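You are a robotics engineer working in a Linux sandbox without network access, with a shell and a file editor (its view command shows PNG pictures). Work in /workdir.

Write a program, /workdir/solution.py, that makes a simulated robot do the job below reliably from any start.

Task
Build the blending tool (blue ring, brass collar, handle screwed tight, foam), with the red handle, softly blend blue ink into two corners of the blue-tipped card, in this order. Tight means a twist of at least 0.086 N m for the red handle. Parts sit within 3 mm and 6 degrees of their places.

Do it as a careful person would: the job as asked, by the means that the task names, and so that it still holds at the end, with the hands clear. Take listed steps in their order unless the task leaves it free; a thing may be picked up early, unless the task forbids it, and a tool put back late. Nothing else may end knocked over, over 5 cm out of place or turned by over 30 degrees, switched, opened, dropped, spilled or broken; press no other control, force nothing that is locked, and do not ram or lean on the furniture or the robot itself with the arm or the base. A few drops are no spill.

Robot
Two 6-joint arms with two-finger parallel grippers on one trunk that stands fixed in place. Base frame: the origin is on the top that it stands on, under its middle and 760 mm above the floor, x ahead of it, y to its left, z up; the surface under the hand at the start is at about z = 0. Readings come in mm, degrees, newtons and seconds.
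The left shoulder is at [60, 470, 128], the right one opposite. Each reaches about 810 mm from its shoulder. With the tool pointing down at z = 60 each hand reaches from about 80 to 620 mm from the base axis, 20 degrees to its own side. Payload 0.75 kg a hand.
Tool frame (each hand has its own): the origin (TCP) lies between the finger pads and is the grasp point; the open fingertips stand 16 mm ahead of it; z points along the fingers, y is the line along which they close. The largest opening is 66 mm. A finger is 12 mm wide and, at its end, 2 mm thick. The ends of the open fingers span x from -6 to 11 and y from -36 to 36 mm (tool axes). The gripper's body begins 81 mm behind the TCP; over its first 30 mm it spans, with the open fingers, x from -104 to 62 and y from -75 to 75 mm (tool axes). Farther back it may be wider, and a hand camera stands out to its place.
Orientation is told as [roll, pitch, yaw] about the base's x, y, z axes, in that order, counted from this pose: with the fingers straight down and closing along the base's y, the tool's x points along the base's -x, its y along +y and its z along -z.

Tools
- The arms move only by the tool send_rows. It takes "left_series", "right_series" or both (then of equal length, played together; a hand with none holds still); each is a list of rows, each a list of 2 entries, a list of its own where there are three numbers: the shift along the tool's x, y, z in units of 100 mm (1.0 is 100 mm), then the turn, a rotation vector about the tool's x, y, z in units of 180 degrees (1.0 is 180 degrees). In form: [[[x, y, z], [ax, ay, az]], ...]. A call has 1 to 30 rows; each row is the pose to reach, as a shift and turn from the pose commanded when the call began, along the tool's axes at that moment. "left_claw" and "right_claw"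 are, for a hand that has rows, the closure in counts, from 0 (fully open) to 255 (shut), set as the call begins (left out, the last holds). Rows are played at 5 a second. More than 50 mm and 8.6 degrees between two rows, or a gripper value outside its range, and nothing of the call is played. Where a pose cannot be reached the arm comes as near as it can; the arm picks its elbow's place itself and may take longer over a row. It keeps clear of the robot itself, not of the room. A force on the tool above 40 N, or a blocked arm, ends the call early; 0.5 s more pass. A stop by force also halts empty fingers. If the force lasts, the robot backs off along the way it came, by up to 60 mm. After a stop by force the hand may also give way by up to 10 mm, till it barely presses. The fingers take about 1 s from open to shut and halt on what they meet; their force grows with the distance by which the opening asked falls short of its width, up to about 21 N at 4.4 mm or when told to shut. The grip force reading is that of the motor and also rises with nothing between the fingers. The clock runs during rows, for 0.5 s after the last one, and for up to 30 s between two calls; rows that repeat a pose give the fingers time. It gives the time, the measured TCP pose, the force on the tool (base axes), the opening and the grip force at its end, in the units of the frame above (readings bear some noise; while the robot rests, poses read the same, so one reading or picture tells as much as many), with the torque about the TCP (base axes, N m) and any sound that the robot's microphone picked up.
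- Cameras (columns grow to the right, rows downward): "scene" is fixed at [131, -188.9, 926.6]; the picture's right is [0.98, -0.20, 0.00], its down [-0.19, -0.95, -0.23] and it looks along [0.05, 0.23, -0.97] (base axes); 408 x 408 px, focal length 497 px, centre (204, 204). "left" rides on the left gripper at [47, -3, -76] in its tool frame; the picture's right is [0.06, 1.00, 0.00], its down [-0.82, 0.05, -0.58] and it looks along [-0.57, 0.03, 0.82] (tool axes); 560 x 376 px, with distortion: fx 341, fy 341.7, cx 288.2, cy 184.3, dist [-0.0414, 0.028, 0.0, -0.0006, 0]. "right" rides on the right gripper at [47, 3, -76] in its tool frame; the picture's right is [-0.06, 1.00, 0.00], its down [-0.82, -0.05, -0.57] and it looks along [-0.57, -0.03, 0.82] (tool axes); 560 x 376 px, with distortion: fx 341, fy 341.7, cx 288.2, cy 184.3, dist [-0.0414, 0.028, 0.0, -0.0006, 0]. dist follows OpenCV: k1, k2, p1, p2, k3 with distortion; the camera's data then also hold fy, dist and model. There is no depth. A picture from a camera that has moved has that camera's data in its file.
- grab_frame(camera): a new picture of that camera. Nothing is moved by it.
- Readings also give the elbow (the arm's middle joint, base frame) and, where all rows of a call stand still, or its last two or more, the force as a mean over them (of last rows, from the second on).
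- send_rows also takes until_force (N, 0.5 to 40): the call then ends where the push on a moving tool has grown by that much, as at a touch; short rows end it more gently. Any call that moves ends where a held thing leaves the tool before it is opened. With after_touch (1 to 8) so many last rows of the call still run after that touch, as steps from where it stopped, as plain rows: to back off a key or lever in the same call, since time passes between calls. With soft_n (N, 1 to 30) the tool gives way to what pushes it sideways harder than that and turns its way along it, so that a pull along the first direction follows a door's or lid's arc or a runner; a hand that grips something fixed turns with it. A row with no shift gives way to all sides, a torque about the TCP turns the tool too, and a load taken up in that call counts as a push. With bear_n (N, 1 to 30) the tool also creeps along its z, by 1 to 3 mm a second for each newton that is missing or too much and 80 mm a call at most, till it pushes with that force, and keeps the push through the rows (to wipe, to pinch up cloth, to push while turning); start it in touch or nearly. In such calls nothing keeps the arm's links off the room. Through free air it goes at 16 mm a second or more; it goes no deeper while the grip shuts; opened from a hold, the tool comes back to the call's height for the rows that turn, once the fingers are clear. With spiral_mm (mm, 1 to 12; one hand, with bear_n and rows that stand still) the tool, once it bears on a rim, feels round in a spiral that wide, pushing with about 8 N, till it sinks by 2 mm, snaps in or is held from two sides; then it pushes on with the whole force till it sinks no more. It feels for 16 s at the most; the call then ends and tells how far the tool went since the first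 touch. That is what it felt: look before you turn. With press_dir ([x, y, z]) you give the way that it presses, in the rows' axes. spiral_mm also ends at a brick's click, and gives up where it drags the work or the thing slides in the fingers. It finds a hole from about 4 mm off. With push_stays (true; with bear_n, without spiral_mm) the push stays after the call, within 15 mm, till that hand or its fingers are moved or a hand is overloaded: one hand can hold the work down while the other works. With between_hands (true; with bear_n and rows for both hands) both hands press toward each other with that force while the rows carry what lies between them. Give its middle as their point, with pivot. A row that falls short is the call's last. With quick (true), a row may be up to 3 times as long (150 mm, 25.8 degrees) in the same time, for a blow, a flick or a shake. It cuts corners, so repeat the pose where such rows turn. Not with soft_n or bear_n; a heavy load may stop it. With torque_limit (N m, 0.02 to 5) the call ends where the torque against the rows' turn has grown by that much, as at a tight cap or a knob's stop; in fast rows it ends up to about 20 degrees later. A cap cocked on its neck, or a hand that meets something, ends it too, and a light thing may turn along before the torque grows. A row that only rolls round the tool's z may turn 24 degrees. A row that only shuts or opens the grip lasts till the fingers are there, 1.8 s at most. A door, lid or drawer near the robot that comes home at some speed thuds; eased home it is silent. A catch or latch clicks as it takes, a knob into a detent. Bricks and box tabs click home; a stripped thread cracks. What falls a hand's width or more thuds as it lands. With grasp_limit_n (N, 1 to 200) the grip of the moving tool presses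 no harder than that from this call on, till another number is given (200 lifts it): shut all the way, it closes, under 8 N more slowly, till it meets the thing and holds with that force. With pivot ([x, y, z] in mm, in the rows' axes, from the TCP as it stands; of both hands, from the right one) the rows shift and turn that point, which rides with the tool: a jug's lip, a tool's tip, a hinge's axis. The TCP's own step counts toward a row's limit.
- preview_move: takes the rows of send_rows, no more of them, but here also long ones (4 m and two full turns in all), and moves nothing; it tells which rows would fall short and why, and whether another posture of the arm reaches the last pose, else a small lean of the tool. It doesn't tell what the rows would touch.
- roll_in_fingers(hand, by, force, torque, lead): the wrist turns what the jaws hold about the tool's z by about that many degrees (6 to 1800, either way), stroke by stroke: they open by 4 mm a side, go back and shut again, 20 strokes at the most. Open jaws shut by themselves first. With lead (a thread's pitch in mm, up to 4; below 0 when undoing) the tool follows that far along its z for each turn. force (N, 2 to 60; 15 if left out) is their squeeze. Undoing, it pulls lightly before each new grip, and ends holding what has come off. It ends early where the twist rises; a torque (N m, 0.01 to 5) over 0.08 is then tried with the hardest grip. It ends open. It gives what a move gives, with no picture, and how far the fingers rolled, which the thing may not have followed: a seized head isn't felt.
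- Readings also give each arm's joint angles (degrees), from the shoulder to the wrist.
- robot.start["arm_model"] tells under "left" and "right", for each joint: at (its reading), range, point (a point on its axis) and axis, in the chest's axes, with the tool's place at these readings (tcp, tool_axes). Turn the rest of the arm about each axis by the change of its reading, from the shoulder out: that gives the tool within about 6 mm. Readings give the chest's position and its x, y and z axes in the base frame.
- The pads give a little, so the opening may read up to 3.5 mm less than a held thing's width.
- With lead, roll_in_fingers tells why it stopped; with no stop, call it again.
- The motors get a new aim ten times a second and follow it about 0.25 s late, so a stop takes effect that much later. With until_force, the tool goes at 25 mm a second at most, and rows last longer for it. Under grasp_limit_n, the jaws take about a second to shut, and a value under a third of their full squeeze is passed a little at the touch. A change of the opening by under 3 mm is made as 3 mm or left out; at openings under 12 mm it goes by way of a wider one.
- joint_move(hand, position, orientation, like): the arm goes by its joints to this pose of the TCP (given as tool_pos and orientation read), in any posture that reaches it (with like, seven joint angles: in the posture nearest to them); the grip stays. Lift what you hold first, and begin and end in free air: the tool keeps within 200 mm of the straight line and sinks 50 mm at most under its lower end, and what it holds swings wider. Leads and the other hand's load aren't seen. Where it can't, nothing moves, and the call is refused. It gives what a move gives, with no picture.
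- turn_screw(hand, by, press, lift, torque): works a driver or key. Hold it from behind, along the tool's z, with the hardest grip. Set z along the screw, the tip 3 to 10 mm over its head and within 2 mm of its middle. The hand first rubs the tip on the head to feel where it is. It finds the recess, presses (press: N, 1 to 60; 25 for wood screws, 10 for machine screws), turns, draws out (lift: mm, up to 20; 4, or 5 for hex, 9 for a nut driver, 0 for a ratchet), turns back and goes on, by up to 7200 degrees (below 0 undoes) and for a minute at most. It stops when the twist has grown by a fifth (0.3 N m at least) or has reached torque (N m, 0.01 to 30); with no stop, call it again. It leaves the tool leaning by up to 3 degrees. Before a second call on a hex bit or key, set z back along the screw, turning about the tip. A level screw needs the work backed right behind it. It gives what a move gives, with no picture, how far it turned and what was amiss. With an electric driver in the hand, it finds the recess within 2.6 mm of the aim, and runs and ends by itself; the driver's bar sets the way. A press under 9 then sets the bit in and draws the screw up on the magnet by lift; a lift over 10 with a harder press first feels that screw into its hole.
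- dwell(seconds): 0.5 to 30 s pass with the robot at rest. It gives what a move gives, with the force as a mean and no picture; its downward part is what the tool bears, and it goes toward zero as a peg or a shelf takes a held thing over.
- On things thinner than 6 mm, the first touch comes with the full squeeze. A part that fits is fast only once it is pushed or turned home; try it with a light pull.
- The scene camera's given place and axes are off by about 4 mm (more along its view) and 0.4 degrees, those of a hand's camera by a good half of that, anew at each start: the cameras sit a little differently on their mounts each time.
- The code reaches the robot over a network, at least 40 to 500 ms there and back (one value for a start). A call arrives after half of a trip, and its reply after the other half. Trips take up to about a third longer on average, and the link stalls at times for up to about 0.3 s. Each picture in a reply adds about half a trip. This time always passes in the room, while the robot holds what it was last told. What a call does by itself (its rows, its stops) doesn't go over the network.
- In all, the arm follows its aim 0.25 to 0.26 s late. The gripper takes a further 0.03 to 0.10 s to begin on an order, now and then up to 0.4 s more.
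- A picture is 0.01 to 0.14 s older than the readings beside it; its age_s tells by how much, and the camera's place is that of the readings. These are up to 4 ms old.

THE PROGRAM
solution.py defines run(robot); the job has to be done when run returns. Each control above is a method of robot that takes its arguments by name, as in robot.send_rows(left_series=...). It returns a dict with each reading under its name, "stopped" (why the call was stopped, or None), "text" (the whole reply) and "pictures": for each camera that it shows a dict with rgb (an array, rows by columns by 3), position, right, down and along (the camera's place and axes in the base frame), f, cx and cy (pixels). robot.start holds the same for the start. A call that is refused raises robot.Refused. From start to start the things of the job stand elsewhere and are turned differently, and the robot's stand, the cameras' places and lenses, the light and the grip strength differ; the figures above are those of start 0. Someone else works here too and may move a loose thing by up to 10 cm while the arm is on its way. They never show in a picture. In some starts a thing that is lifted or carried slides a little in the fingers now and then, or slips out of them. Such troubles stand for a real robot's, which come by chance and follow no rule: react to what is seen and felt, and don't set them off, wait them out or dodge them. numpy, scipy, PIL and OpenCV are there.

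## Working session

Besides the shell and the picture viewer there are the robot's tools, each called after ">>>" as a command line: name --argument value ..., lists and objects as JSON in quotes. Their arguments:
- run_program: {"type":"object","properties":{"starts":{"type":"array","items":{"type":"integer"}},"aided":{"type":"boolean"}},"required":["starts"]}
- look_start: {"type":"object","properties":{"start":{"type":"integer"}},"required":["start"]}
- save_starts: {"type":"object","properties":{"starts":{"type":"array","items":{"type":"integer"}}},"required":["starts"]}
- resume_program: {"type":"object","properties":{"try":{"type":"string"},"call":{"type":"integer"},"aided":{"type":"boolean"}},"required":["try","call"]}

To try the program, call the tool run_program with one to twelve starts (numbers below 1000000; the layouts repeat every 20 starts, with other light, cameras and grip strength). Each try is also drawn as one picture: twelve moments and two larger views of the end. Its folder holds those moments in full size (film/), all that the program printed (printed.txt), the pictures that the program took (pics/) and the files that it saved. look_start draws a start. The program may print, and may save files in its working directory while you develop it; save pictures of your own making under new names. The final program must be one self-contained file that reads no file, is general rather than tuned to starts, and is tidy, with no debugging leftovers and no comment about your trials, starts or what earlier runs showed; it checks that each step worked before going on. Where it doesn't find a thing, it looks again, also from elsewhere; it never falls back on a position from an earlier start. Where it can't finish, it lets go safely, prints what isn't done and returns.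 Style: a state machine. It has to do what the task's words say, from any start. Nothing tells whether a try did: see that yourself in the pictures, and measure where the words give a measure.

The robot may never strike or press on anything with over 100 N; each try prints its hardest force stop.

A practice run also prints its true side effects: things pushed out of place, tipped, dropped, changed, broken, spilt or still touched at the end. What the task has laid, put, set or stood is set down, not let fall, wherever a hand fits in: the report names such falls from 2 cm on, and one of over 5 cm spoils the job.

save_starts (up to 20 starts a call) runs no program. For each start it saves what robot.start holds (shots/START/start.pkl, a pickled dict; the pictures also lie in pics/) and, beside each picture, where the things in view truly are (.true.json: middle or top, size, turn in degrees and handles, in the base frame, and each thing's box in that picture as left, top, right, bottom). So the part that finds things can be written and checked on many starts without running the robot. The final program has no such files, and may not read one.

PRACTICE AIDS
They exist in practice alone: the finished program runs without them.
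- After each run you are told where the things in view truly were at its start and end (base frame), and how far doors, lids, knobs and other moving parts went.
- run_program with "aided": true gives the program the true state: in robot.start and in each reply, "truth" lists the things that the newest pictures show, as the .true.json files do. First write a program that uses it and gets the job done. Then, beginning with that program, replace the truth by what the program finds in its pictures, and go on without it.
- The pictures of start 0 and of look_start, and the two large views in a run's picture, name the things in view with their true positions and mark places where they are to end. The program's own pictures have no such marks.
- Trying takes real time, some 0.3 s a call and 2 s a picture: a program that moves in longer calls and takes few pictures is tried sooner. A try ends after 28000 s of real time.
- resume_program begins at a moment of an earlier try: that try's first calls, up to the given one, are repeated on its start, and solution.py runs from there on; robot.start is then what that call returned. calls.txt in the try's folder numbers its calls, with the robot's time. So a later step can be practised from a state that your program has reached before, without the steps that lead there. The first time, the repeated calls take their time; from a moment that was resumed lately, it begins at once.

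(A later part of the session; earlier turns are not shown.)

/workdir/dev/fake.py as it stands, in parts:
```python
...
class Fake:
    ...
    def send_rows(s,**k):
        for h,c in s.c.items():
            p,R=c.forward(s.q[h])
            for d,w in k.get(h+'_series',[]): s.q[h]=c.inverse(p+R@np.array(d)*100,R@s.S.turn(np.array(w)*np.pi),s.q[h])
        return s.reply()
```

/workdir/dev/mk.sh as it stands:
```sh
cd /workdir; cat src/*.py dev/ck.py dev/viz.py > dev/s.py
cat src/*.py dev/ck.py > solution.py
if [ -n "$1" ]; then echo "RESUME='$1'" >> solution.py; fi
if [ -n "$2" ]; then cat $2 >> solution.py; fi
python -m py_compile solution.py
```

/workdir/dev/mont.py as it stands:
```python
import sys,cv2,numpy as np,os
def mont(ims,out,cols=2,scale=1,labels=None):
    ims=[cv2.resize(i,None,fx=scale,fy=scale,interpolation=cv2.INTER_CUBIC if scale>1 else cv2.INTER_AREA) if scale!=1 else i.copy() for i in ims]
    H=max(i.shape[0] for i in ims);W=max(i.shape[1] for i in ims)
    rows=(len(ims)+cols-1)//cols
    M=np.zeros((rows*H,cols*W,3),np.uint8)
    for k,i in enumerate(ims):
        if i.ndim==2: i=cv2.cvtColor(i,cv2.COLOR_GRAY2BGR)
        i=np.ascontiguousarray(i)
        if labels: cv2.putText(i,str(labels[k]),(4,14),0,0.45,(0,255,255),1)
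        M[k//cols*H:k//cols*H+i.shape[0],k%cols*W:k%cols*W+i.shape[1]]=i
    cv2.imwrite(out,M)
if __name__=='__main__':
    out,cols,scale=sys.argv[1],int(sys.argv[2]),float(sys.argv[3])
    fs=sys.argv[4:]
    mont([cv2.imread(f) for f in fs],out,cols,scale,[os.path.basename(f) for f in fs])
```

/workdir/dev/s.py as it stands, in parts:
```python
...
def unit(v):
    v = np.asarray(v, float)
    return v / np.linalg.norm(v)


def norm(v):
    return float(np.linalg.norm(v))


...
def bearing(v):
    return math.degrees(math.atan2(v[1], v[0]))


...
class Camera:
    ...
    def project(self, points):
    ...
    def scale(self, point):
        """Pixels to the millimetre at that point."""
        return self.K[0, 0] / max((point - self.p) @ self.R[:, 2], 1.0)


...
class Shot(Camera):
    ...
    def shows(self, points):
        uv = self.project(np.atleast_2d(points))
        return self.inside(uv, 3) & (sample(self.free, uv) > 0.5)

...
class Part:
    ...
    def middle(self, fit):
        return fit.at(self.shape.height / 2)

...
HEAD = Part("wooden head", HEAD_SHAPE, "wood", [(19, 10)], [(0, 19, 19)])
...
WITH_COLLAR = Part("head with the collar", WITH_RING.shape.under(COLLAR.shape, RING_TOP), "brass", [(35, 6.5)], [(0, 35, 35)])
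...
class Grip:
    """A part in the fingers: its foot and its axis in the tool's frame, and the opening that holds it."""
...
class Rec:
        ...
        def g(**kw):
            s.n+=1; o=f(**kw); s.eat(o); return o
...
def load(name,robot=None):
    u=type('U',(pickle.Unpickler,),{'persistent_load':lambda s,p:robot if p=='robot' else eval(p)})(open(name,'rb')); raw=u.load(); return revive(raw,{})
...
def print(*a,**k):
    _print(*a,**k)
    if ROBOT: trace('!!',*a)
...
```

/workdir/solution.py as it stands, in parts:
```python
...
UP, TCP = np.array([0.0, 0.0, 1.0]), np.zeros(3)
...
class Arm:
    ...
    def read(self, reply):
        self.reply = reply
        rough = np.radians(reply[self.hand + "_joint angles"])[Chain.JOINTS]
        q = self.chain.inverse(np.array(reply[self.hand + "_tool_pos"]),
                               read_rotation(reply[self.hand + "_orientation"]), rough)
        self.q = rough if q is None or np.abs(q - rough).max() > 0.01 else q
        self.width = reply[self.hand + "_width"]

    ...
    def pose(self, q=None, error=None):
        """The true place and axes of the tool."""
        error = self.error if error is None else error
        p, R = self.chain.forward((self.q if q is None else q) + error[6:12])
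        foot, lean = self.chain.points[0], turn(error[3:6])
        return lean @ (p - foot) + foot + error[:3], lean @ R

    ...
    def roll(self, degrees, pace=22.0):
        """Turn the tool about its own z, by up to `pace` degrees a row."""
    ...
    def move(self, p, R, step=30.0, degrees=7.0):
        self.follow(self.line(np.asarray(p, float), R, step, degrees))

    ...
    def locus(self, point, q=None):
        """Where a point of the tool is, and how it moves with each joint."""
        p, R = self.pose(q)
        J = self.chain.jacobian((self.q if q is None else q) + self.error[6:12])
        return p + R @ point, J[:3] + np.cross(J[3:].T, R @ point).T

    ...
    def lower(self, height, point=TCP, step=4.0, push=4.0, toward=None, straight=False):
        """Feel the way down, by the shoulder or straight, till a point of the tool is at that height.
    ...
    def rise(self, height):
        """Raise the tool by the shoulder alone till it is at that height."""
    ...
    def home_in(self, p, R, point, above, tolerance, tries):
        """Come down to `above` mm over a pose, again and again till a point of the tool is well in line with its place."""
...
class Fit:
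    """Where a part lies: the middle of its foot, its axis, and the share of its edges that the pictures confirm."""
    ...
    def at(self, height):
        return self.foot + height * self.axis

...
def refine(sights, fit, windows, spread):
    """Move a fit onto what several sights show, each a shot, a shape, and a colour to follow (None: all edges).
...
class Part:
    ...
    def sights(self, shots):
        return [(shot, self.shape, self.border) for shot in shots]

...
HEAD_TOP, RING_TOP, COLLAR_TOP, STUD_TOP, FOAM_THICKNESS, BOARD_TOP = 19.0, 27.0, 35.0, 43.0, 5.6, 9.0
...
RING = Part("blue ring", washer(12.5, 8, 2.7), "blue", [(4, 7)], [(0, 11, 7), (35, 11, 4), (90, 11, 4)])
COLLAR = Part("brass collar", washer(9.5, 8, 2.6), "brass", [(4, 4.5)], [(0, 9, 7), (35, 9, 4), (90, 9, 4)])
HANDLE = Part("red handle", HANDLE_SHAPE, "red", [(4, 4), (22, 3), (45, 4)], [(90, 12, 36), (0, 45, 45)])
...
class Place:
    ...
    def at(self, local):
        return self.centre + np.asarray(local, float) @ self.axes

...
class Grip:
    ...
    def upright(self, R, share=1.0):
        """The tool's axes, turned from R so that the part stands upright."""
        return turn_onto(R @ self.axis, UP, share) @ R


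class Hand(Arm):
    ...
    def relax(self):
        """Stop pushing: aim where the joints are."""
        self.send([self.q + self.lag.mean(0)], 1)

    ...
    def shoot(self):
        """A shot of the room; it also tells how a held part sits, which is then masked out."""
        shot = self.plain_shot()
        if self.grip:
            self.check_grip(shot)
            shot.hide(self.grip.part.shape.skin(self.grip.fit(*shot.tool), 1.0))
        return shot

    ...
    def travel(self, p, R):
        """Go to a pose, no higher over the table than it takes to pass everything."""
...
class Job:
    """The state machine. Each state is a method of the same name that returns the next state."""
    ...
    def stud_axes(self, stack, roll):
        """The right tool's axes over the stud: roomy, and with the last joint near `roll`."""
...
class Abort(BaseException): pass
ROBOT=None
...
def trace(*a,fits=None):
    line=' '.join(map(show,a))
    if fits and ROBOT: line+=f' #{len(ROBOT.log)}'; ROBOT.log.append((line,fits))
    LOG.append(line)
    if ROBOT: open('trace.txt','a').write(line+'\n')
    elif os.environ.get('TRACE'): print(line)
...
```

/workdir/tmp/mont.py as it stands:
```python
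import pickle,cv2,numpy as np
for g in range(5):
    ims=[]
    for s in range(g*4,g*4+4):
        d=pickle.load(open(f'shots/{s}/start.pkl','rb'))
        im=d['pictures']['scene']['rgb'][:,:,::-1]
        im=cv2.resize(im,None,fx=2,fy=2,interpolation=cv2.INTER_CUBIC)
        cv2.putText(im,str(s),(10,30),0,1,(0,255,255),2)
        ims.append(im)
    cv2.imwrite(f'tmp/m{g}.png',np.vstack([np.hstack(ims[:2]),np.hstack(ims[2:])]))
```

View /workdir/tmp/v.png

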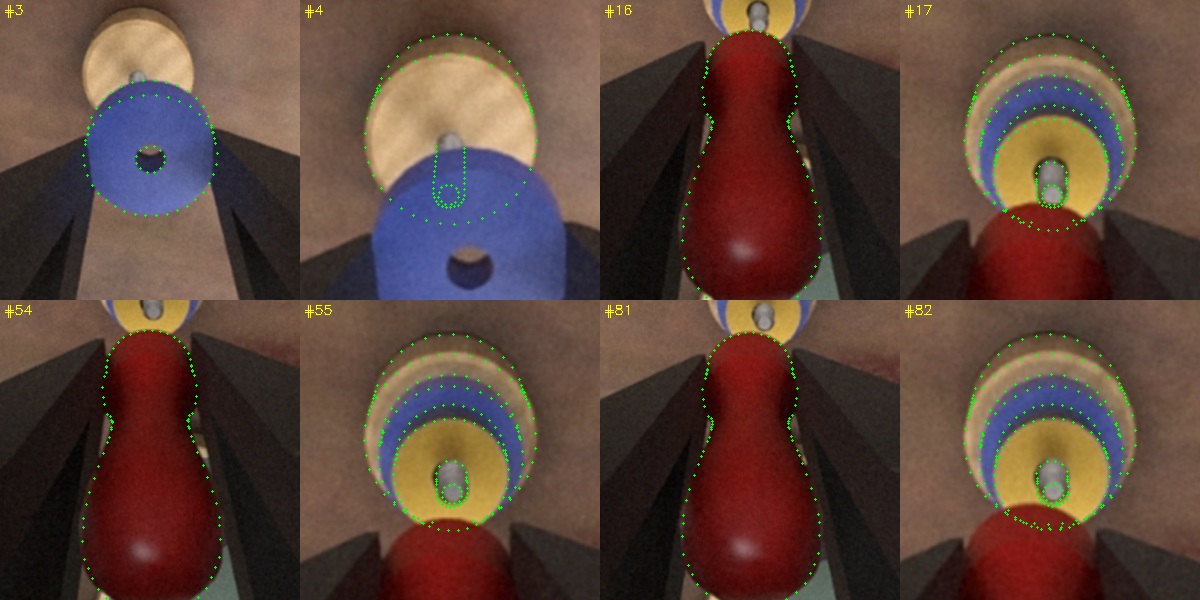

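```bash
cd /workdir && cat > dev/x2.py <<'EOF'

LIMIT_T,LIMIT_F=1300,2
_stud=Job.onto_stud
def x_stud(self, roll, seat):
    hand, stack = self.right, self.room.fits[self.stack]; part=hand.grip.part
    tests={RING:[('spiral',(2,0)),('roll',(0,0.9))],COLLAR:[('spiral',(0,-2)),('roll',(-0.9,0))],
           HANDLE:[('roll',(0,0)),('spiral',(0,0)),('spiral',(2,0)),('roll',(0,-0.8)),('spiral',(0,-2)),('spiral',(-2,1))]}[part]
    R = self.stud_axes(stack, -20 if part is HANDLE else roll)
    goal = lambda h: stack.at(h) - R @ hand.grip.foot
    def look(need=0.4):
        nonlocal stack
        shot = hand.shoot()
        seen = refine(self.stack.sights([shot]), stack, (4, 3, 2, 1.5, 1, 0.7, 0.5), (3, 0.05, 0.01))
        T=ROBOT.T
        trace("stud", R.T@(seen.foot - stack.foot), seen.support, 'true', T['wooden head']['centre'], T['wooden head']['tilt'], T[part.name]['centre'], T[part.name]['tilt'], fits=(shot, self.stack, seen))
        if seen.support>need: stack = seen
        return seen.support>need
    def off(h): return R.T @ (hand.locus(hand.grip.foot)[0] - stack.at(h))
    hand.travel(goal(STUD_TOP + 26), R)
    for mode,nudge in tests:
        if not look(): raise Abort()
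        R = hand.grip.upright(R); foot=hand.grip.foot; t0=ROBOT.t; aim=Fit(stack.foot+R[:,:2]@nudge)
        hand.home_in(aim.at(STUD_TOP)-R@foot,R,foot,2.0,0.5,1)
        hand.lower(stack.at(STUD_TOP - 5)[2], foot, step=1.8, push=3.0, toward=aim.at(STUD_TOP))
        trace('##',part.name,mode,nudge,'rest',off(STUD_TOP),'lag',np.degrees(hand.aim-hand.q))
        if off(STUD_TOP)[2]<2.8:
            if mode=='spiral':
                t1=ROBOT.t; r=ROBOT.send_rows(right_series=[[[0,0,0],[0,0,0]]]*3,bear_n=5,spiral_mm=4)
                hand.read(r); trace('TEXT',r['stopped'],[l for l in r['text'].split('\n') if not l.startswith(('left_','right_','chest','truth','time'))][:6],r['right_ft_force'],[k for k in r if not k.startswith(('left','right','chest'))],ROBOT.t-t1)
                trace('after',off(STUD_TOP),'old aim - q',np.degrees(hand.aim-hand.q),'lagtab',np.degrees(hand.lag.mean(0)))
                hand.aim=hand.q+hand.lag.mean(0)
            else:
                for d in (40,-80,80,-40):
                    hand.roll(d,10); trace('rolled',off(STUD_TOP))
            hand.lower(stack.at(STUD_TOP - 5)[2], foot, step=1.8, push=2.0); trace('lowered',off(STUD_TOP))
        sunk=off(STUD_TOP)[2]>2.8
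        look(0.45); trace('in contact',off(STUD_TOP),'t',ROBOT.t-t0)
        if sunk and part is HANDLE:
            hand.relax(); hand.roll(-120,12); hand.rise(hand.pose()[0][2]+3)
            R0=hand.pose()[1]; hand.move(hand.pose()[0]+24*UP,R0,step=5)
        hand.move(goal(STUD_TOP + 26), R, step=5)
        trace('free lag',np.degrees(hand.aim-hand.q),'table',np.degrees(hand.lag).ravel())
    if part is HANDLE: look(); raise Abort()
    self.room.fits[self.stack]=stack
    _stud(self,roll,seat)
Job.onto_stud=x_stud
EOF
sh dev/mk.sh "" dev/x2.py && tail -3 solution.py
```

```text
    self.room.fits[self.stack]=stack
    _stud(self,roll,seat)
Job.onto_stud=x_stud
```

>>> run_program --starts '[51,56]' --aided true

```text
start 51: the program ran to its end; ended at 326 s after 151 calls; force stops 0; side effects: kit collar is still touched; picture: runs/050_start51/film.png
truly, at the start (base frame, mm): wooden head middle [367.0, -35.0, 22.0], turned -168.0 degrees; blue ring middle [195.0, -126.0, 10.0], turned -139.0 degrees; brass collar middle [267.0, -160.0, 9.0], turned 155.0 degrees; fresh foam disc middle [282.0, -72.0, 12.0], turned -90.0 degrees; red handle middle [281.0, 11.0, 9.0], turned 125.0 degrees; white card with a blue corner middle [289.0, 227.0, 1.0], its own corners [[220.0, 281.0, 0.0], [219.0, 173.0, 0.0], [359.0, 172.0, 0.0], [359.0, 280.0, 0.0]], 100% lying open; blue foam pad middle [342.0, 149.0, 19.0], turned -84.0 degrees; blending tool for blue ink middle [303.0, 144.0, 13.0], turned -84.0 degrees; black ink pad lid middle [504.0, 85.0, 12.0], turned -106.0 degrees; black ink pad middle [504.0, 85.0, 8.0], turned -106.0 degrees; rubber roller middle [335.0, -220.0, 16.0], turned to 1.8 degrees (shut 0.0, open 360.0); heat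 tool switch middle [355.0, -336.0, 55.0], turned to -12.0 degrees (shut -12.0, open 12.0); ink roller middle [267.0, -220.0, 7.0], turned -90.0 degrees; teal ink pad lid middle [500.0, 210.0, 12.0], turned -87.0 degrees; teal ink pad middle [500.0, 210.0, 8.0], turned -87.0 degrees; blending parts board middle [256.0, -98.0, 9.0], turned 90.0 degrees
truly, at the end (base frame, mm): wooden head middle [372.0, -33.0, 22.0], turned -168.0 degrees; blue ring middle [372.0, -32.0, 23.0], turned -146.0 degrees; brass collar middle [371.0, -41.0, 62.0], turned 56.0 degrees; fresh foam disc middle [282.0, -72.0, 12.0], turned -90.0 degrees; red handle middle [281.0, 11.0, 9.0], turned 125.0 degrees; white card with a blue corner middle [289.0, 227.0, 1.0], its own corners [[220.0, 281.0, 0.0], [219.0, 173.0, 0.0], [359.0, 172.0, 0.0], [359.0, 280.0, 0.0]], 100% lying open; rubber stamp middle [505.0, -50.0, 12.0], turned -76.0 degrees; blending parts board middle [256.0, -98.0, 9.0], turned 90.0 degrees; star stamp middle [505.0, -140.0, 12.0], turned -117.0 degrees; black ink pad lid middle [504.0, 85.0, 12.0], turned -106.0 degrees; black ink pad middle [504.0, 85.0, 8.0], turned -106.0 degrees; rubber roller middle [335.0, -220.0, 16.0], turned to 1.8 degrees (shut 0.0, open 360.0); blue foam pad middle [342.0, 149.0, 19.0], turned -84.0 degrees; blending tool for blue ink middle [303.0, 144.0, 13.0], turned -84.0 degrees; ink roller middle [267.0, -220.0, 7.0], turned -90.0 degrees; teal ink pad lid middle [500.0, 210.0, 12.0], turned -87.0 degrees
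truly, parts that move: rubber roller turns from 0 (shut) to 360 (open) degrees: 1.8 at the start, 1.8 to 1.8 on the way, 1.8 at the end; heat tool switch turns from -12 (shut) to 12 (open) degrees: -12 at the start, -12 to -12 on the way, -12 at the end; mister trigger turns from 0 (shut) to 22 (open) degrees: -0 at the start, -0 to -0 on the way, -0 at the end

start 56: the program ran to its end; ended at 532 s after 302 calls; force stops 0; side effects: none; picture: runs/050_start56/film.png
truly, at the start (base frame, mm): wooden head middle [176.0, -42.0, 22.0], turned -136.0 degrees; blue ring middle [338.0, -121.0, 4.0], turned -27.0 degrees; brass collar middle [240.0, -219.0, 9.0], turned 7.0 degrees; fresh foam disc middle [241.0, -128.0, 12.0], turned -83.0 degrees; red handle middle [262.0, -66.0, 9.0], turned -84.0 degrees; white card with a blue corner middle [289.0, 177.0, 1.0], its own corners [[220.0, 231.0, 0.0], [219.0, 123.0, 0.0], [359.0, 122.0, 0.0], [359.0, 230.0, 0.0]], 100% lying open; blue foam pad middle [342.0, 99.0, 19.0], turned -84.0 degrees; blending tool for blue ink middle [303.0, 94.0, 13.0], turned -84.0 degrees; black ink pad lid middle [504.0, 35.0, 12.0], turned -106.0 degrees; black ink pad middle [504.0, 35.0, 8.0], turned -106.0 degrees; teal ink pad lid middle [500.0, 160.0, 12.0], turned -87.0 degrees; heat tool switch middle [355.0, -386.0, 55.0], turned to -12.0 degrees (shut -12.0, open 12.0); teal ink pad middle [500.0, 160.0, 8.0], turned -87.0 degrees; rubber stamp middle [505.0, -100.0, 12.0], turned -76.0 degrees; rubber roller middle [335.0, -270.0, 16.0], turned to 1.8 degrees (shut 0.0, open 360.0); craft heat tool middle [296.0, -385.0, 25.0], turned -90.0 degrees
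truly, at the end (base frame, mm): wooden head middle [177.0, -45.0, 49.0], turned -137.0 degrees; blue ring middle [177.0, -45.0, 51.0], turned 8.0 degrees; brass collar middle [177.0, -45.0, 59.0], turned 37.0 degrees; fresh foam disc middle [241.0, -128.0, 12.0], turned -83.0 degrees; red handle middle [177.0, -44.0, 94.0], turned -58.0 degrees; white card with a blue corner middle [289.0, 177.0, 1.0], its own corners [[220.0, 231.0, 0.0], [219.0, 123.0, 0.0], [359.0, 122.0, 0.0], [359.0, 230.0, 0.0]], 100% lying open; blending parts board middle [219.0, -157.0, 9.0], turned 97.0 degrees; blending tool for blue ink middle [303.0, 94.0, 13.0], turned -84.0 degrees; blue foam pad middle [342.0, 99.0, 19.0], turned -84.0 degrees; ink roller middle [267.0, -270.0, 7.0], turned -90.0 degrees; rubber roller middle [335.0, -270.0, 16.0], turned to 1.8 degrees (shut 0.0, open 360.0); blue ink pad lid middle [293.0, 342.0, 7.0], turned -72.0 degrees; blue ink pad middle [198.0, 312.0, 8.0], turned -67.0 degrees; rubber stamp middle [505.0, -100.0, 12.0], turned -76.0 degrees; red ink pad lid middle [500.0, 405.0, 12.0], turned -79.0 degrees; black ink pad lid middle [504.0, 35.0, 12.0], turned -106.0 degrees
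truly, parts that move: heat tool switch turns from -12 (shut) to 12 (open) degrees: -12 at the start, -12 to -12 on the way, -12 at the end; rubber roller turns from 0 (shut) to 360 (open) degrees: 1.8 at the start, 1.8 to 1.8 on the way, 1.8 at the end
```

```bash
cd /workdir; for s in 51 56; do echo "--- $s"; grep -v '^grip\|^homing\|^examine\|^last\|^at\|^width\|^grasp\|^==' runs/050_start$s/trace.txt | sed -n '4,200p' | sed -E 's/  +/ /g' | cut -c1-420; done
```

```text
--- 51
stud [-0.33 -0.12 0. ] 0.82 true [367.0, -35.0, 22.0] 0 [365.0, -31.0, 72.0] 0 #4
## blue ring spiral (2, 0) rest [ 2.67 -1.62 4.54] lag [-0.16 0.14 0.28 0.33 -0.45 0.04]
stud [ 1.29 -0.96 0. ] 0.78 true [366.0, -36.0, 22.0] 0 [366.0, -37.0, 41.0] 1 #6
in contact [ 1.16 -0.31 4.98] t 12.20
free lag [-0.18 -2.22 0.13 0.17 -0.03 0.09] table [-0.2 -1.44 0.11 0.2 -0.44 -0.47 -0.06 0.11 0.63 0.29 -0.16 -0.22]
stud [-0.18 -0.21 -0. ] 0.84 true [366.0, -36.0, 22.0] 0 [366.0, -36.0, 62.0] 1 #8
## blue ring roll (0, 0.9) rest [-0.7 1.27 4.17] lag [-0.12 0.38 0.46 0.14 -0.3 0.03]
stud [-0.41 0.75 -0. ] 0.82 true [367.0, -36.0, 22.0] 1 [367.0, -35.0, 41.0] 0 #10
in contact [-0.28 0.74 4.77] t 11.90
free lag [-0.11 -2.09 0.06 0.09 -0.23 -0.12] table [-0.2 -1.79 0.06 0.2 -0.32 -0.47 -0.06 -0.23 0.55 0.29 -0.14 -0.22]
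stud [ 0.04 -0.14 -0. ] 0.90 #12
over 0.63 [-0.92 0.92 -5.02]
height 38.49 [ 1.02 -1.1 0. ]
seat [0.89 2.08 0.79]
stud [-0.13 -0.38 0. ] 0.75 true [368.0, -34.0, 22.0] 0 [368.0, -33.0, 71.0] 1 #17
## brass collar spiral (0, -2) rest [ 0.34 -2.44 -1.3 ] lag [-0.09 -0.58 0.64 0.12 -0.4 -0.02]
TEXT None ["right joints allow a turn about the tool's z of: [110.0, -230.0]", 'the right tool went since the first touch: [1.0, 0.6, -0.2]'] [4.9, 10.3, 11.9] ['stopped', 'text', 'time_s', 'the right tool went since the first touch', 'truth', 'pictures'] 17.70
after [-1.6 -0.3 1. ] old aim - q [ 0.14 -0.09 -0.69 -0.33 1.88 0.88] lagtab [ 0. -0.7 0.34 0. -0.13 0.11]
lowered [-2.15 -1.76 0.8 ]
stud [-0.46 0.37 0. ] 0.49 true [371.0, -33.0, 21.0] 0 [369.0, -36.0, 47.0] 2 #19
in contact [-1.79 -1.74 0.92] t 25.80
free lag [ 0.7 -0.87 -0.51 0.35 -0.19 0.41] table [ 0.06 -1.59 -0.18 0.16 -0.28 0.08 0.34 -0.22 0.46 0.09 -0.1 0.29]
stud [-0.26 0.11 0. ] 0.39 true [372.0, -33.0, 22.0] 0 [371.0, -41.0, 62.0] 1 #21
ABORT
--- 56
stud [-0.13 0.12 0. ] 0.84 true [176.0, -42.0, 22.0] 0 [177.0, -43.0, 71.0] 0 #4
## blue ring spiral (2, 0) rest [ 2.35 0.71 -0.19] lag [-0.01 0.74 0.06 0.49 -0.3 -0.27]
TEXT stopped in row 3 (right hand): it sank and bears again, or is held from two sides; the commanded pose is now the measured one ["right joints allow a turn about the tool's z of: [170.0, -170.0]", 'the right tool went since the first touch: [8.1, -0.9, -24.0]', 'stopped in row 3 (right hand): it sank and bears again, or is held from two sides; the commanded pose is now the measured one'] [-0.8, -2.0, -0.4] ['stopp
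after [ 1.26 -7.46 23.65] old aim - q [ 1.03 -1.5 -1.38 0.46 3.43 0.96] lagtab [-0.04 -0.71 -0.1 0.42 -0.03 -0.26]
lowered [ 1.26 -7.46 23.65]
stud [-0.23 -2.1 0. ] 0.09 true [182.0, -47.0, 22.0] 0 [182.0, -46.0, 23.0] 0 #6
in contact [ 2.7 -7.06 23.75] t 18.50
free lag [ 0.1 -1.98 -0.73 0.4 0.12 -0.04] table [-0.11 -1.75 -0.61 0.35 -0.2 -0.55 0.07 0.04 0.26 0.5 0.14 -0.01]
stud [ 2.13 -3.84 -0. ] 0.50 true [179.0, -47.0, 22.0] 0 [175.0, -45.0, 68.0] 1 #8
## blue ring roll (0, 0.9) rest [ 0.42 0.66 -0.1 ] lag [-0.05 0.53 -0.18 0.4 -0.06 -0.35]
rolled [ 0.17 0.37 -0.1 ]
rolled [-1.11 1.59 0.04]
rolled [-0.17 1.81 3.12]
rolled [-0.12 0.39 3.51]
lowered [0.72 0.52 6.76]
stud [ 1.09 1.25 -0. ] 0.71 true [178.0, -46.0, 22.0] 0 [178.0, -47.0, 41.0] 1 #10
in contact [ 0.82 -0.03 6.46] t 17.40
free lag [ 0.14 -1.81 -1.04 0.18 0.57 -0.2 ] table [-0.07 -1.78 -0.83 0.28 0.04 -0.5 0.09 0.01 0.05 0.45 0.38 -0.06]
stud [-0.18 -1.64 0. ] 0.60 #12
over 0.87 [ 0.33 0.6 -1.52]
height 38.42 [ 0.81 -0.27 -0. ]
seat [ 0.18 1.82 -0.06]
put brass collar -1.46 [ 332.63 -180. 17.65] [ 0.71 0. -0.71] tilt 45.00
sunk True [ 1.69 1.48 -1.07]
stud [0.06 0.12 0. ] 0.87 true [178.0, -47.0, 22.0] 0 [179.0, -49.0, 73.0] 180 #19
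## brass collar spiral (0, -2) rest [-0.09 -1.74 -0.18] lag [ 0.12 0.67 -0.18 0.07 0.13 0.12]
TEXT None ["right joints allow a turn about the tool's z of: [170.0, -170.0]", 'the right tool went since the first touch: [-4.5, 3.8, 1.4]'] [-2.2, -10.0, 8.8] ['stopped', 'text', 'time_s', 'the right tool went since the first touch', 'truth', 'pictures'] 16.90
after [-2.88 3.61 -1.37] old aim - q [-0.82 0.48 0.37 0.58 0.02 -1.34] lagtab [ 0.13 -0.94 -0.21 -0.14 0.07 0.01]
lowered [-3.04 1.88 -0.53]
stud [-1.28 -0.41 0. ] 0.41 true [178.0, -42.0, 23.0] 5 [176.0, -45.0, 48.0] 173 #21
in contact [-2.47 2.39 -1.05] t 28.10
free lag [-0.2 -3.97 -0.59 -0.27 0.24 -0.04] table [-0.06 -2.07 -0.6 -0.29 -0.08 -0.12 0.13 -0.21 0.19 -0.15 0.23 0.25]
stud [-0.87 -0.71 -0. ] 0.43 true [178.0, -42.0, 22.0] 0 [173.0, -50.0, 56.0] 176 #23
## brass collar roll (-0.9, 0) rest [-1.35 0.53 -0.15] lag [-0.19 -1.59 -0.12 -0.52 -0.17 0.17]
rolled [-1.34 3.32 -0.13]
rolled [-3.41 -2.04 -0.27]
rolled [-2.48 2.04 -0.25]
rolled [-2.7 -0.79 -0.39]
lowered [-3.1 -0.96 -0.23]
stud [-0.81 0. -0.08] 0.30 true [180.0, -41.0, 21.0] 0 [179.0, -45.0, 47.0] 179 #25
in contact [-1.95 -0.36 -0.03] t 13.70
free lag [-0.08 -4.07 -0.66 -0.13 0.42 -0.02] table [-0.07 -2.47 -0.55 -0.37 -0.07 -0.09 0.12 -0.62 0.22 -0.17 0.23 0.24]
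stud [0.43 0.39 0. ] 0.25 #27
stud [ 0.18 0.09 -0. ] 0.79 #32
over 0.91 [ 0.6 -0.47 -2.31]
height 38.66 [0.68 0.84 0.07]
seat [-0.4 0.42 -0.13]
put red handle -0.29 [262.07 -25.23 50.41] [-0.42 0.67 -0.61] tilt 0.00
sunk True [-1.08 -0.81 -0.58]
stud [ 0.13 0.26 -0. ] 0.82 true [179.0, -42.0, 22.0] 0 [181.0, -40.0, 99.0] 0 #40
## red handle roll (0, 0) rest [-0.15 0.74 1.69] lag [ 0.06 -1.58 -0.02 -0.73 0.07 0.38]
rolled [0.74 0.63 1.47]
rolled [-0.06 0.42 1.52]
rolled [0.48 0.08 1.66]
rolled [-0.15 -0.63 1.53]
lowered [-0.63 -0.69 1.73]
stud [-0.53 0.15 -0.01] 0.68 true [179.0, -42.0, 21.0] 0 [179.0, -44.0, 71.0] 0 #42
in contact [1.14 0.14 1.81] t 19.40
free lag [ 0. -4.06 -0.51 -0.29 0.34 0.03] table [-0.29 -4.17 -0.42 -0.33 0.01 -0.11 0.13 -2.29 0.3 -0.06 0.12 0.25]
stud [ 0.08 -0.01 -0. ] 0.83 true [178.0, -42.0, 22.0] 0 [176.0, -43.0, 99.0] 1 #44
## red handle spiral (0, 0) rest [-0.2 0.17 1.83] lag [-0. -1.51 0.24 -0.35 -0.05 0.09]
TEXT None ["right joints allow a turn about the tool's z of: [190.0, -150.0]", 'the right tool went since the first touch: [-2.0, 5.9, -4.9]'] [1.1, 4.9, 10.6] ['stopped', 'text', 'time_s', 'the right tool went since the first touch', 'truth', 'pictures'] 17.80
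after [-6.32 1.29 6.84] old aim - q [-0.39 -2.81 1.3 -0.46 0.19 -0.34] lagtab [-0.08 -3.14 0.01 -0.24 -0.05 0.04]
lowered [-6.32 1.29 6.84]
stud [-1.19 0.46 -0.01] 0.35 true [175.0, -37.0, 22.0] 4 [176.0, -40.0, 67.0] 4 #46
in contact [-5.3 1.98 4.27] t 28.70
free lag [-0.27 -5.37 -0.7 -0.17 0.3 0.22] table [-0.28 -5.1 -0.55 -0.39 -0.01 -0.13 0.13 -2.73 0.29 -0.09 0.26 0.22]
stud [-0.44 0.29 -0.01] 0.39 true [177.0, -45.0, 49.0] 1 [177.0, -44.0, 94.0] 1 #48
ABORT
```

```bash
cd /workdir && cat > tmp/t19.py <<'EOF'
import sys,re; sys.path.insert(0,'/workdir/dev')
from s import *
for run in ('050_start51','050_start56','047_start45'):
    L=load(f'runs/{run}/log.pkl'); print(run)
    for k,(line,(shot,part,fit)) in enumerate(L):
        if line.startswith('stud') and 'true' in line:
            a,b=[np.array(eval(x)) for x in re.findall(r'\[[-0-9., ]+,[-0-9., ]+\]',line)[-2:]]
            _,(s2,held,hf)=L[k-1]; R=shot.tool[1]; g=Grip(held,hf,shot.tool,0)
            est=held.middle(hf)-fit.at(21.5)
            print(held.name[-6:],'sup %.2f'%fit.support,'est-true(tool)',R.T@(est-(b-a)),'head est-true',fit.at(21.5)-a,'held est-true',held.middle(hf)-b,'foot',g.foot,'dz %.0f'%est[2],'toolx',bearing(R[:,0]).__round__())
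EOF
python tmp/t19.py | sed -E 's/  +/ /g'; grep '^grip red' runs/049_start56/trace.txt | cut -c1-250 | sed -E 's/  +/ /g' | head -8
```

```text
050_start51
e ring sup 0.82 est-true(tool) [ 0.63 0.12 -1.49] head est-true [-1.43 -2.67 -0.51] held est-true [-2.03 -2.52 0.99] foot [ 4.3 1.03 16.05] dz 51 toolx 177
e ring sup 0.78 est-true(tool) [ 1.21 0.72 -1.52] head est-true [-1.77 -2.56 -0.51] held est-true [-2.93 -1.76 1.02] foot [ 4.17 1.01 16.32] dz 21 toolx 177
e ring sup 0.84 est-true(tool) [ 0.79 0.37 -2.04] head est-true [-1.6 -2.78 -0.51] held est-true [-2.35 -2.34 1.54] foot [ 4.08 1.01 16.56] dz 42 toolx 177
e ring sup 0.82 est-true(tool) [-0.34 -0.26 -1.73] head est-true [-2.15 -2.05 -0.51] held est-true [-1.82 -2.33 1.23] foot [ 3.95 1. 16.79] dz 21 toolx 177
collar sup 0.75 est-true(tool) [-0.74 -0.33 0.4 ] head est-true [-2.2 -2.49 -0.5 ] held est-true [-1.48 -2.87 -0.9 ] foot [ 4.62 0.99 17.02] dz 49 toolx 177
collar sup 0.49 est-true(tool) [-3.6 1.24 1.45] head est-true [-4.72 -3.15 0.5 ] held est-true [-1.05 -2.07 -0.91] foot [ 4.62 1.04 16.85] dz 25 toolx 177
collar sup 0.39 est-true(tool) [-3.41 0.83 -0.49] head est-true [-5.45 -3.06 -0.5 ] held est-true [-1.98 -2.44 -0.07] foot [ 4.75 1.06 16.66] dz 40 toolx 176
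050_start56
e ring sup 0.84 est-true(tool) [ 0.38 -0.24 -0.56] head est-true [-3.4 -3.2 -0.5] held est-true [-3.25 -3.63 0.06] foot [ 1.75 -1.01 16.87] dz 50 toolx -103
e ring sup 0.09 est-true(tool) [ 3.94 -5.15 -0.78] head est-true [-7.3 1.56 -0.5 ] held est-true [-3.12 -3.4 0.25] foot [ 1.79 -1.05 16.82] dz 2 toolx -102
e ring sup 0.50 est-true(tool) [ 1.78 -0.67 -0.91] head est-true [-3.14 -1.14 -0.5 ] held est-true [-2.88 -3.02 0.42] foot [ 1.74 -1.02 16.87] dz 47 toolx -103
e ring sup 0.71 est-true(tool) [-0.19 0.17 -0.04] head est-true [-3.6 -2.92 -0.5 ] held est-true [-3.73 -2.7 -0.47] foot [ 1.72 -1.01 16.85] dz 19 toolx -103
collar sup 0.87 est-true(tool) [-0.74 0.07 -0.04] head est-true [-3.83 -3.79 -0.5 ] held est-true [-3.73 -3.05 -0.45] foot [ 2.41 -1.03 17.66] dz 51 toolx -103
collar sup 0.41 est-true(tool) [-4.14 1.56 -1.5 ] head est-true [-3.14 -7.64 -1.5 ] held est-true [-3.7 -3.26 0.03] foot [ 1.83 -1.09 17.27] dz 27 toolx -103
collar sup 0.43 est-true(tool) [-4.05 1.21 -1.41] head est-true [-2.94 -8.11 -0.49] held est-true [-3.19 -3.84 0.78] foot [ 1.8 -0.97 17.39] dz 35 toolx -103
collar sup 0.30 est-true(tool) [-5.31 -0.39 0.12] head est-true [-4.76 -8.32 0.51] held est-true [-3.16 -3.29 -0.16] foot [ 1.77 -1.06 17.38] dz 25 toolx -103
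handle sup 0.82 est-true(tool) [-0.63 0.08 1.2 ] head est-true [-3.9 -3.88 -0.5 ] held est-true [-4.05 -3.26 -1.7 ] foot [-1.51 -1.08 19.72] dz 76 toolx -83
handle sup 0.68 est-true(tool) [-0.73 0.01 2.28] head est-true [-4.11 -3.37 0.5 ] held est-true [-4.2 -2.67 -1.79] foot [-1.47 -1.08 19.75] dz 48 toolx -83
handle sup 0.83 est-true(tool) [-0.52 -0.09 0.55] head est-true [-3.1 -3.44 -0.5 ] held est-true [-3.08 -2.92 -1.05] foot [-1.56 -1.09 19.77] dz 76 toolx -83
handle sup 0.35 est-true(tool) [-4.87 2.26 -0.12] head est-true [-0.7 -7.31 -0.5 ] held est-true [-3.49 -2.73 -0.42] foot [-2.09 -1.21 17.47] dz 45 toolx -84
handle sup 0.39 est-true(tool) [ 3.48 1.26 -27.29] head est-true [ -2.44 -0.04 -27.49] held est-true [-3.14 -3.18 -0.15] foot [-0.81 -1.08 17.31] dz 72 toolx -83
047_start45
handle sup 0.75 est-true(tool) [0.13 1.03 0.19] head est-true [-6.26 -0.55 -0.5 ] held est-true [-5.41 -1.15 -0.7 ] foot [-0.88 0.49 16.55] dz 77 toolx 48
handle sup 0.75 est-true(tool) [-0.07 1.06 0.22] head est-true [-6.41 -0.37 -0.5 ] held est-true [-5.68 -1.13 -0.72] foot [-1.02 0.51 16.6 ] dz 77 toolx 48
handle sup 0.59 est-true(tool) [-0.1 0.18 0.13] head est-true [-6.59 -0.63 -0.5 ] held est-true [-6.52 -0.83 -0.64] foot [-0.86 0.57 16.34] dz 52 toolx 48
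handle sup 0.57 est-true(tool) [-0.12 0.2 -0.75] head est-true [-6.43 -0.49 -0.5 ] held est-true [-6.36 -0.71 0.25] foot [-0.63 0.55 16.11] dz 45 toolx 48
handle sup 0.28 est-true(tool) [ 1.46 -0.16 -29.16] head est-true [ -5.95 -1.72 -29.51] held est-true [-5.19 -0.43 -0.34] foot [-0.56 0.54 16.17] dz 74 toolx 48
grip red handle [40.2 0. 30.54] [-0.86 0. -0.51] (([40.53, -1.35, 29.51]), ([-0.86, 0. , -0.51]), 0.37) (([41.64, -1.16, 27.67]), ([-0.86, 0. , -0.51]), 0.43) (([36.2 , -3.74, 34.63]), ([-0.74, 0.06, -0.67]), 0.85) 17.10 #23
grip red handle [ 1.49 0. 19.08] [-0.01 0. -1. ] (([-0.56, -0.82, 19.13]), ([-0.01, 0. , -1. ]), 0.75) (([-0.95, -0.85, 20.21]), ([-0.01, 0. , -1. ]), 0.77) (([-0.93, -0.9 , 20.03]), ([-0., 0., -1.]), 0.77) 16.40 #26
grip red handle [-0.95 -0.85 20.21] [-0.01 0. -1. ] (([-0.99, -0.84, 20.18]), ([-0.01, 0. , -1. ]), 0.77) (([-1.02, -0.84, 20.27]), ([-0.01, 0. , -1. ]), 0.76) (([-0.93, -0.88, 19.89]), ([-0., 0., -1.]), 0.77) 16.30 #28
grip red handle [-0.99 -0.84 20.18] [-0.01 0. -1. ] (([-0.94, -0.86, 20.19]), ([-0.01, 0. , -1. ]), 0.78) (([-0.94, -0.85, 20.18]), ([-0.01, 0. , -1. ]), 0.78) (([-0.98, -0.84, 20.07]), ([-0., -0., -1.]), 0.77) 16.30 #30
grip red handle [-0.94 -0.86 20.19] [-0.01 0. -1. ] (([-1.34, -0.89, 20.24]), ([-0.01, 0. , -1. ]), 0.77) (([-1.41, -0.91, 20.38]), ([-0.01, 0. , -1. ]), 0.77) (([-1.32, -0.91, 19.96]), ([ 0., 0., -1.]), 0.78) 16.10 #32
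grip red handle [-1.34 -0.89 20.24] [-0.01 0. -1. ] (([-1.35, -0.9 , 20.23]), ([-0.01, 0. , -1. ]), 0.77) (([-1.42, -0.92, 20.43]), ([-0.01, 0. , -1. ]), 0.77) (([-1.3 , -0.95, 19.98]), ([ 0., 0., -1.]), 0.78) 16.10 #34
grip red handle [-1.35 -0.9 20.23] [-0.01 0. -1. ] (([-1.41, -0.89, 20.3 ]), ([-0.01, 0. , -1. ]), 0.76) (([-1.46, -0.89, 20.41]), ([-0.01, 0. , -1. ]), 0.75) (([-1.31, -0.94, 19.92]), ([-0., 0., -1.]), 0.77) 16.10 #36
```

```bash
cd /workdir && cat > tmp/t20.py <<'EOF'
import sys,re,glob; sys.path.insert(0,'/workdir/dev')
from s import *
C=[];D=[]
for run in ('049_start51','049_start56','046_start44','046_start45','050_start56'):
    for k,(line,(shots,part,fit)) in enumerate(load(f'runs/{run}/log.pkl')):
        for s in (shots if isinstance(shots,list) else [shots]):
            if part is HANDLE and fit.tilt>80 and s.shows(fit.foot)[0]:
                C.append((-unit(s.p-fit.foot)@fit.axis*s.scale(fit.foot),s,fit.foot))
            if part in (HEAD,WITH_COLLAR) and s.shows(fit.at(43))[0] and not line.startswith('stud'):
                D.append((norm(unit(s.p-fit.at(43))[:2])*s.scale(fit.at(43)),s,fit.at(41)))
def crop(s,x,size):
    c=s.project(x); k=240/(size*s.scale(x)); M=np.array([[k,0,120-k*c[0]],[0,k,120-k*c[1]]])
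    return cv2.warpAffine(np.ascontiguousarray(s.rgb[:,:,::-1]),M,(240,240),flags=cv2.INTER_CUBIC)
C.sort(key=lambda e:-e[0]); D.sort(key=lambda e:-e[0])
ims=[cv2.convertScaleAbs(crop(s,x,28),alpha=1.8) for _,s,x in C[:4]]+[crop(s,x,20) for _,s,x in D[:4]]
mont(ims,'/workdir/tmp/v.png',4,1,['%.2f'%e[0] for e in C[:4]+D[:4]])
EOF
python tmp/t20.py
```

```text
(no output)
```

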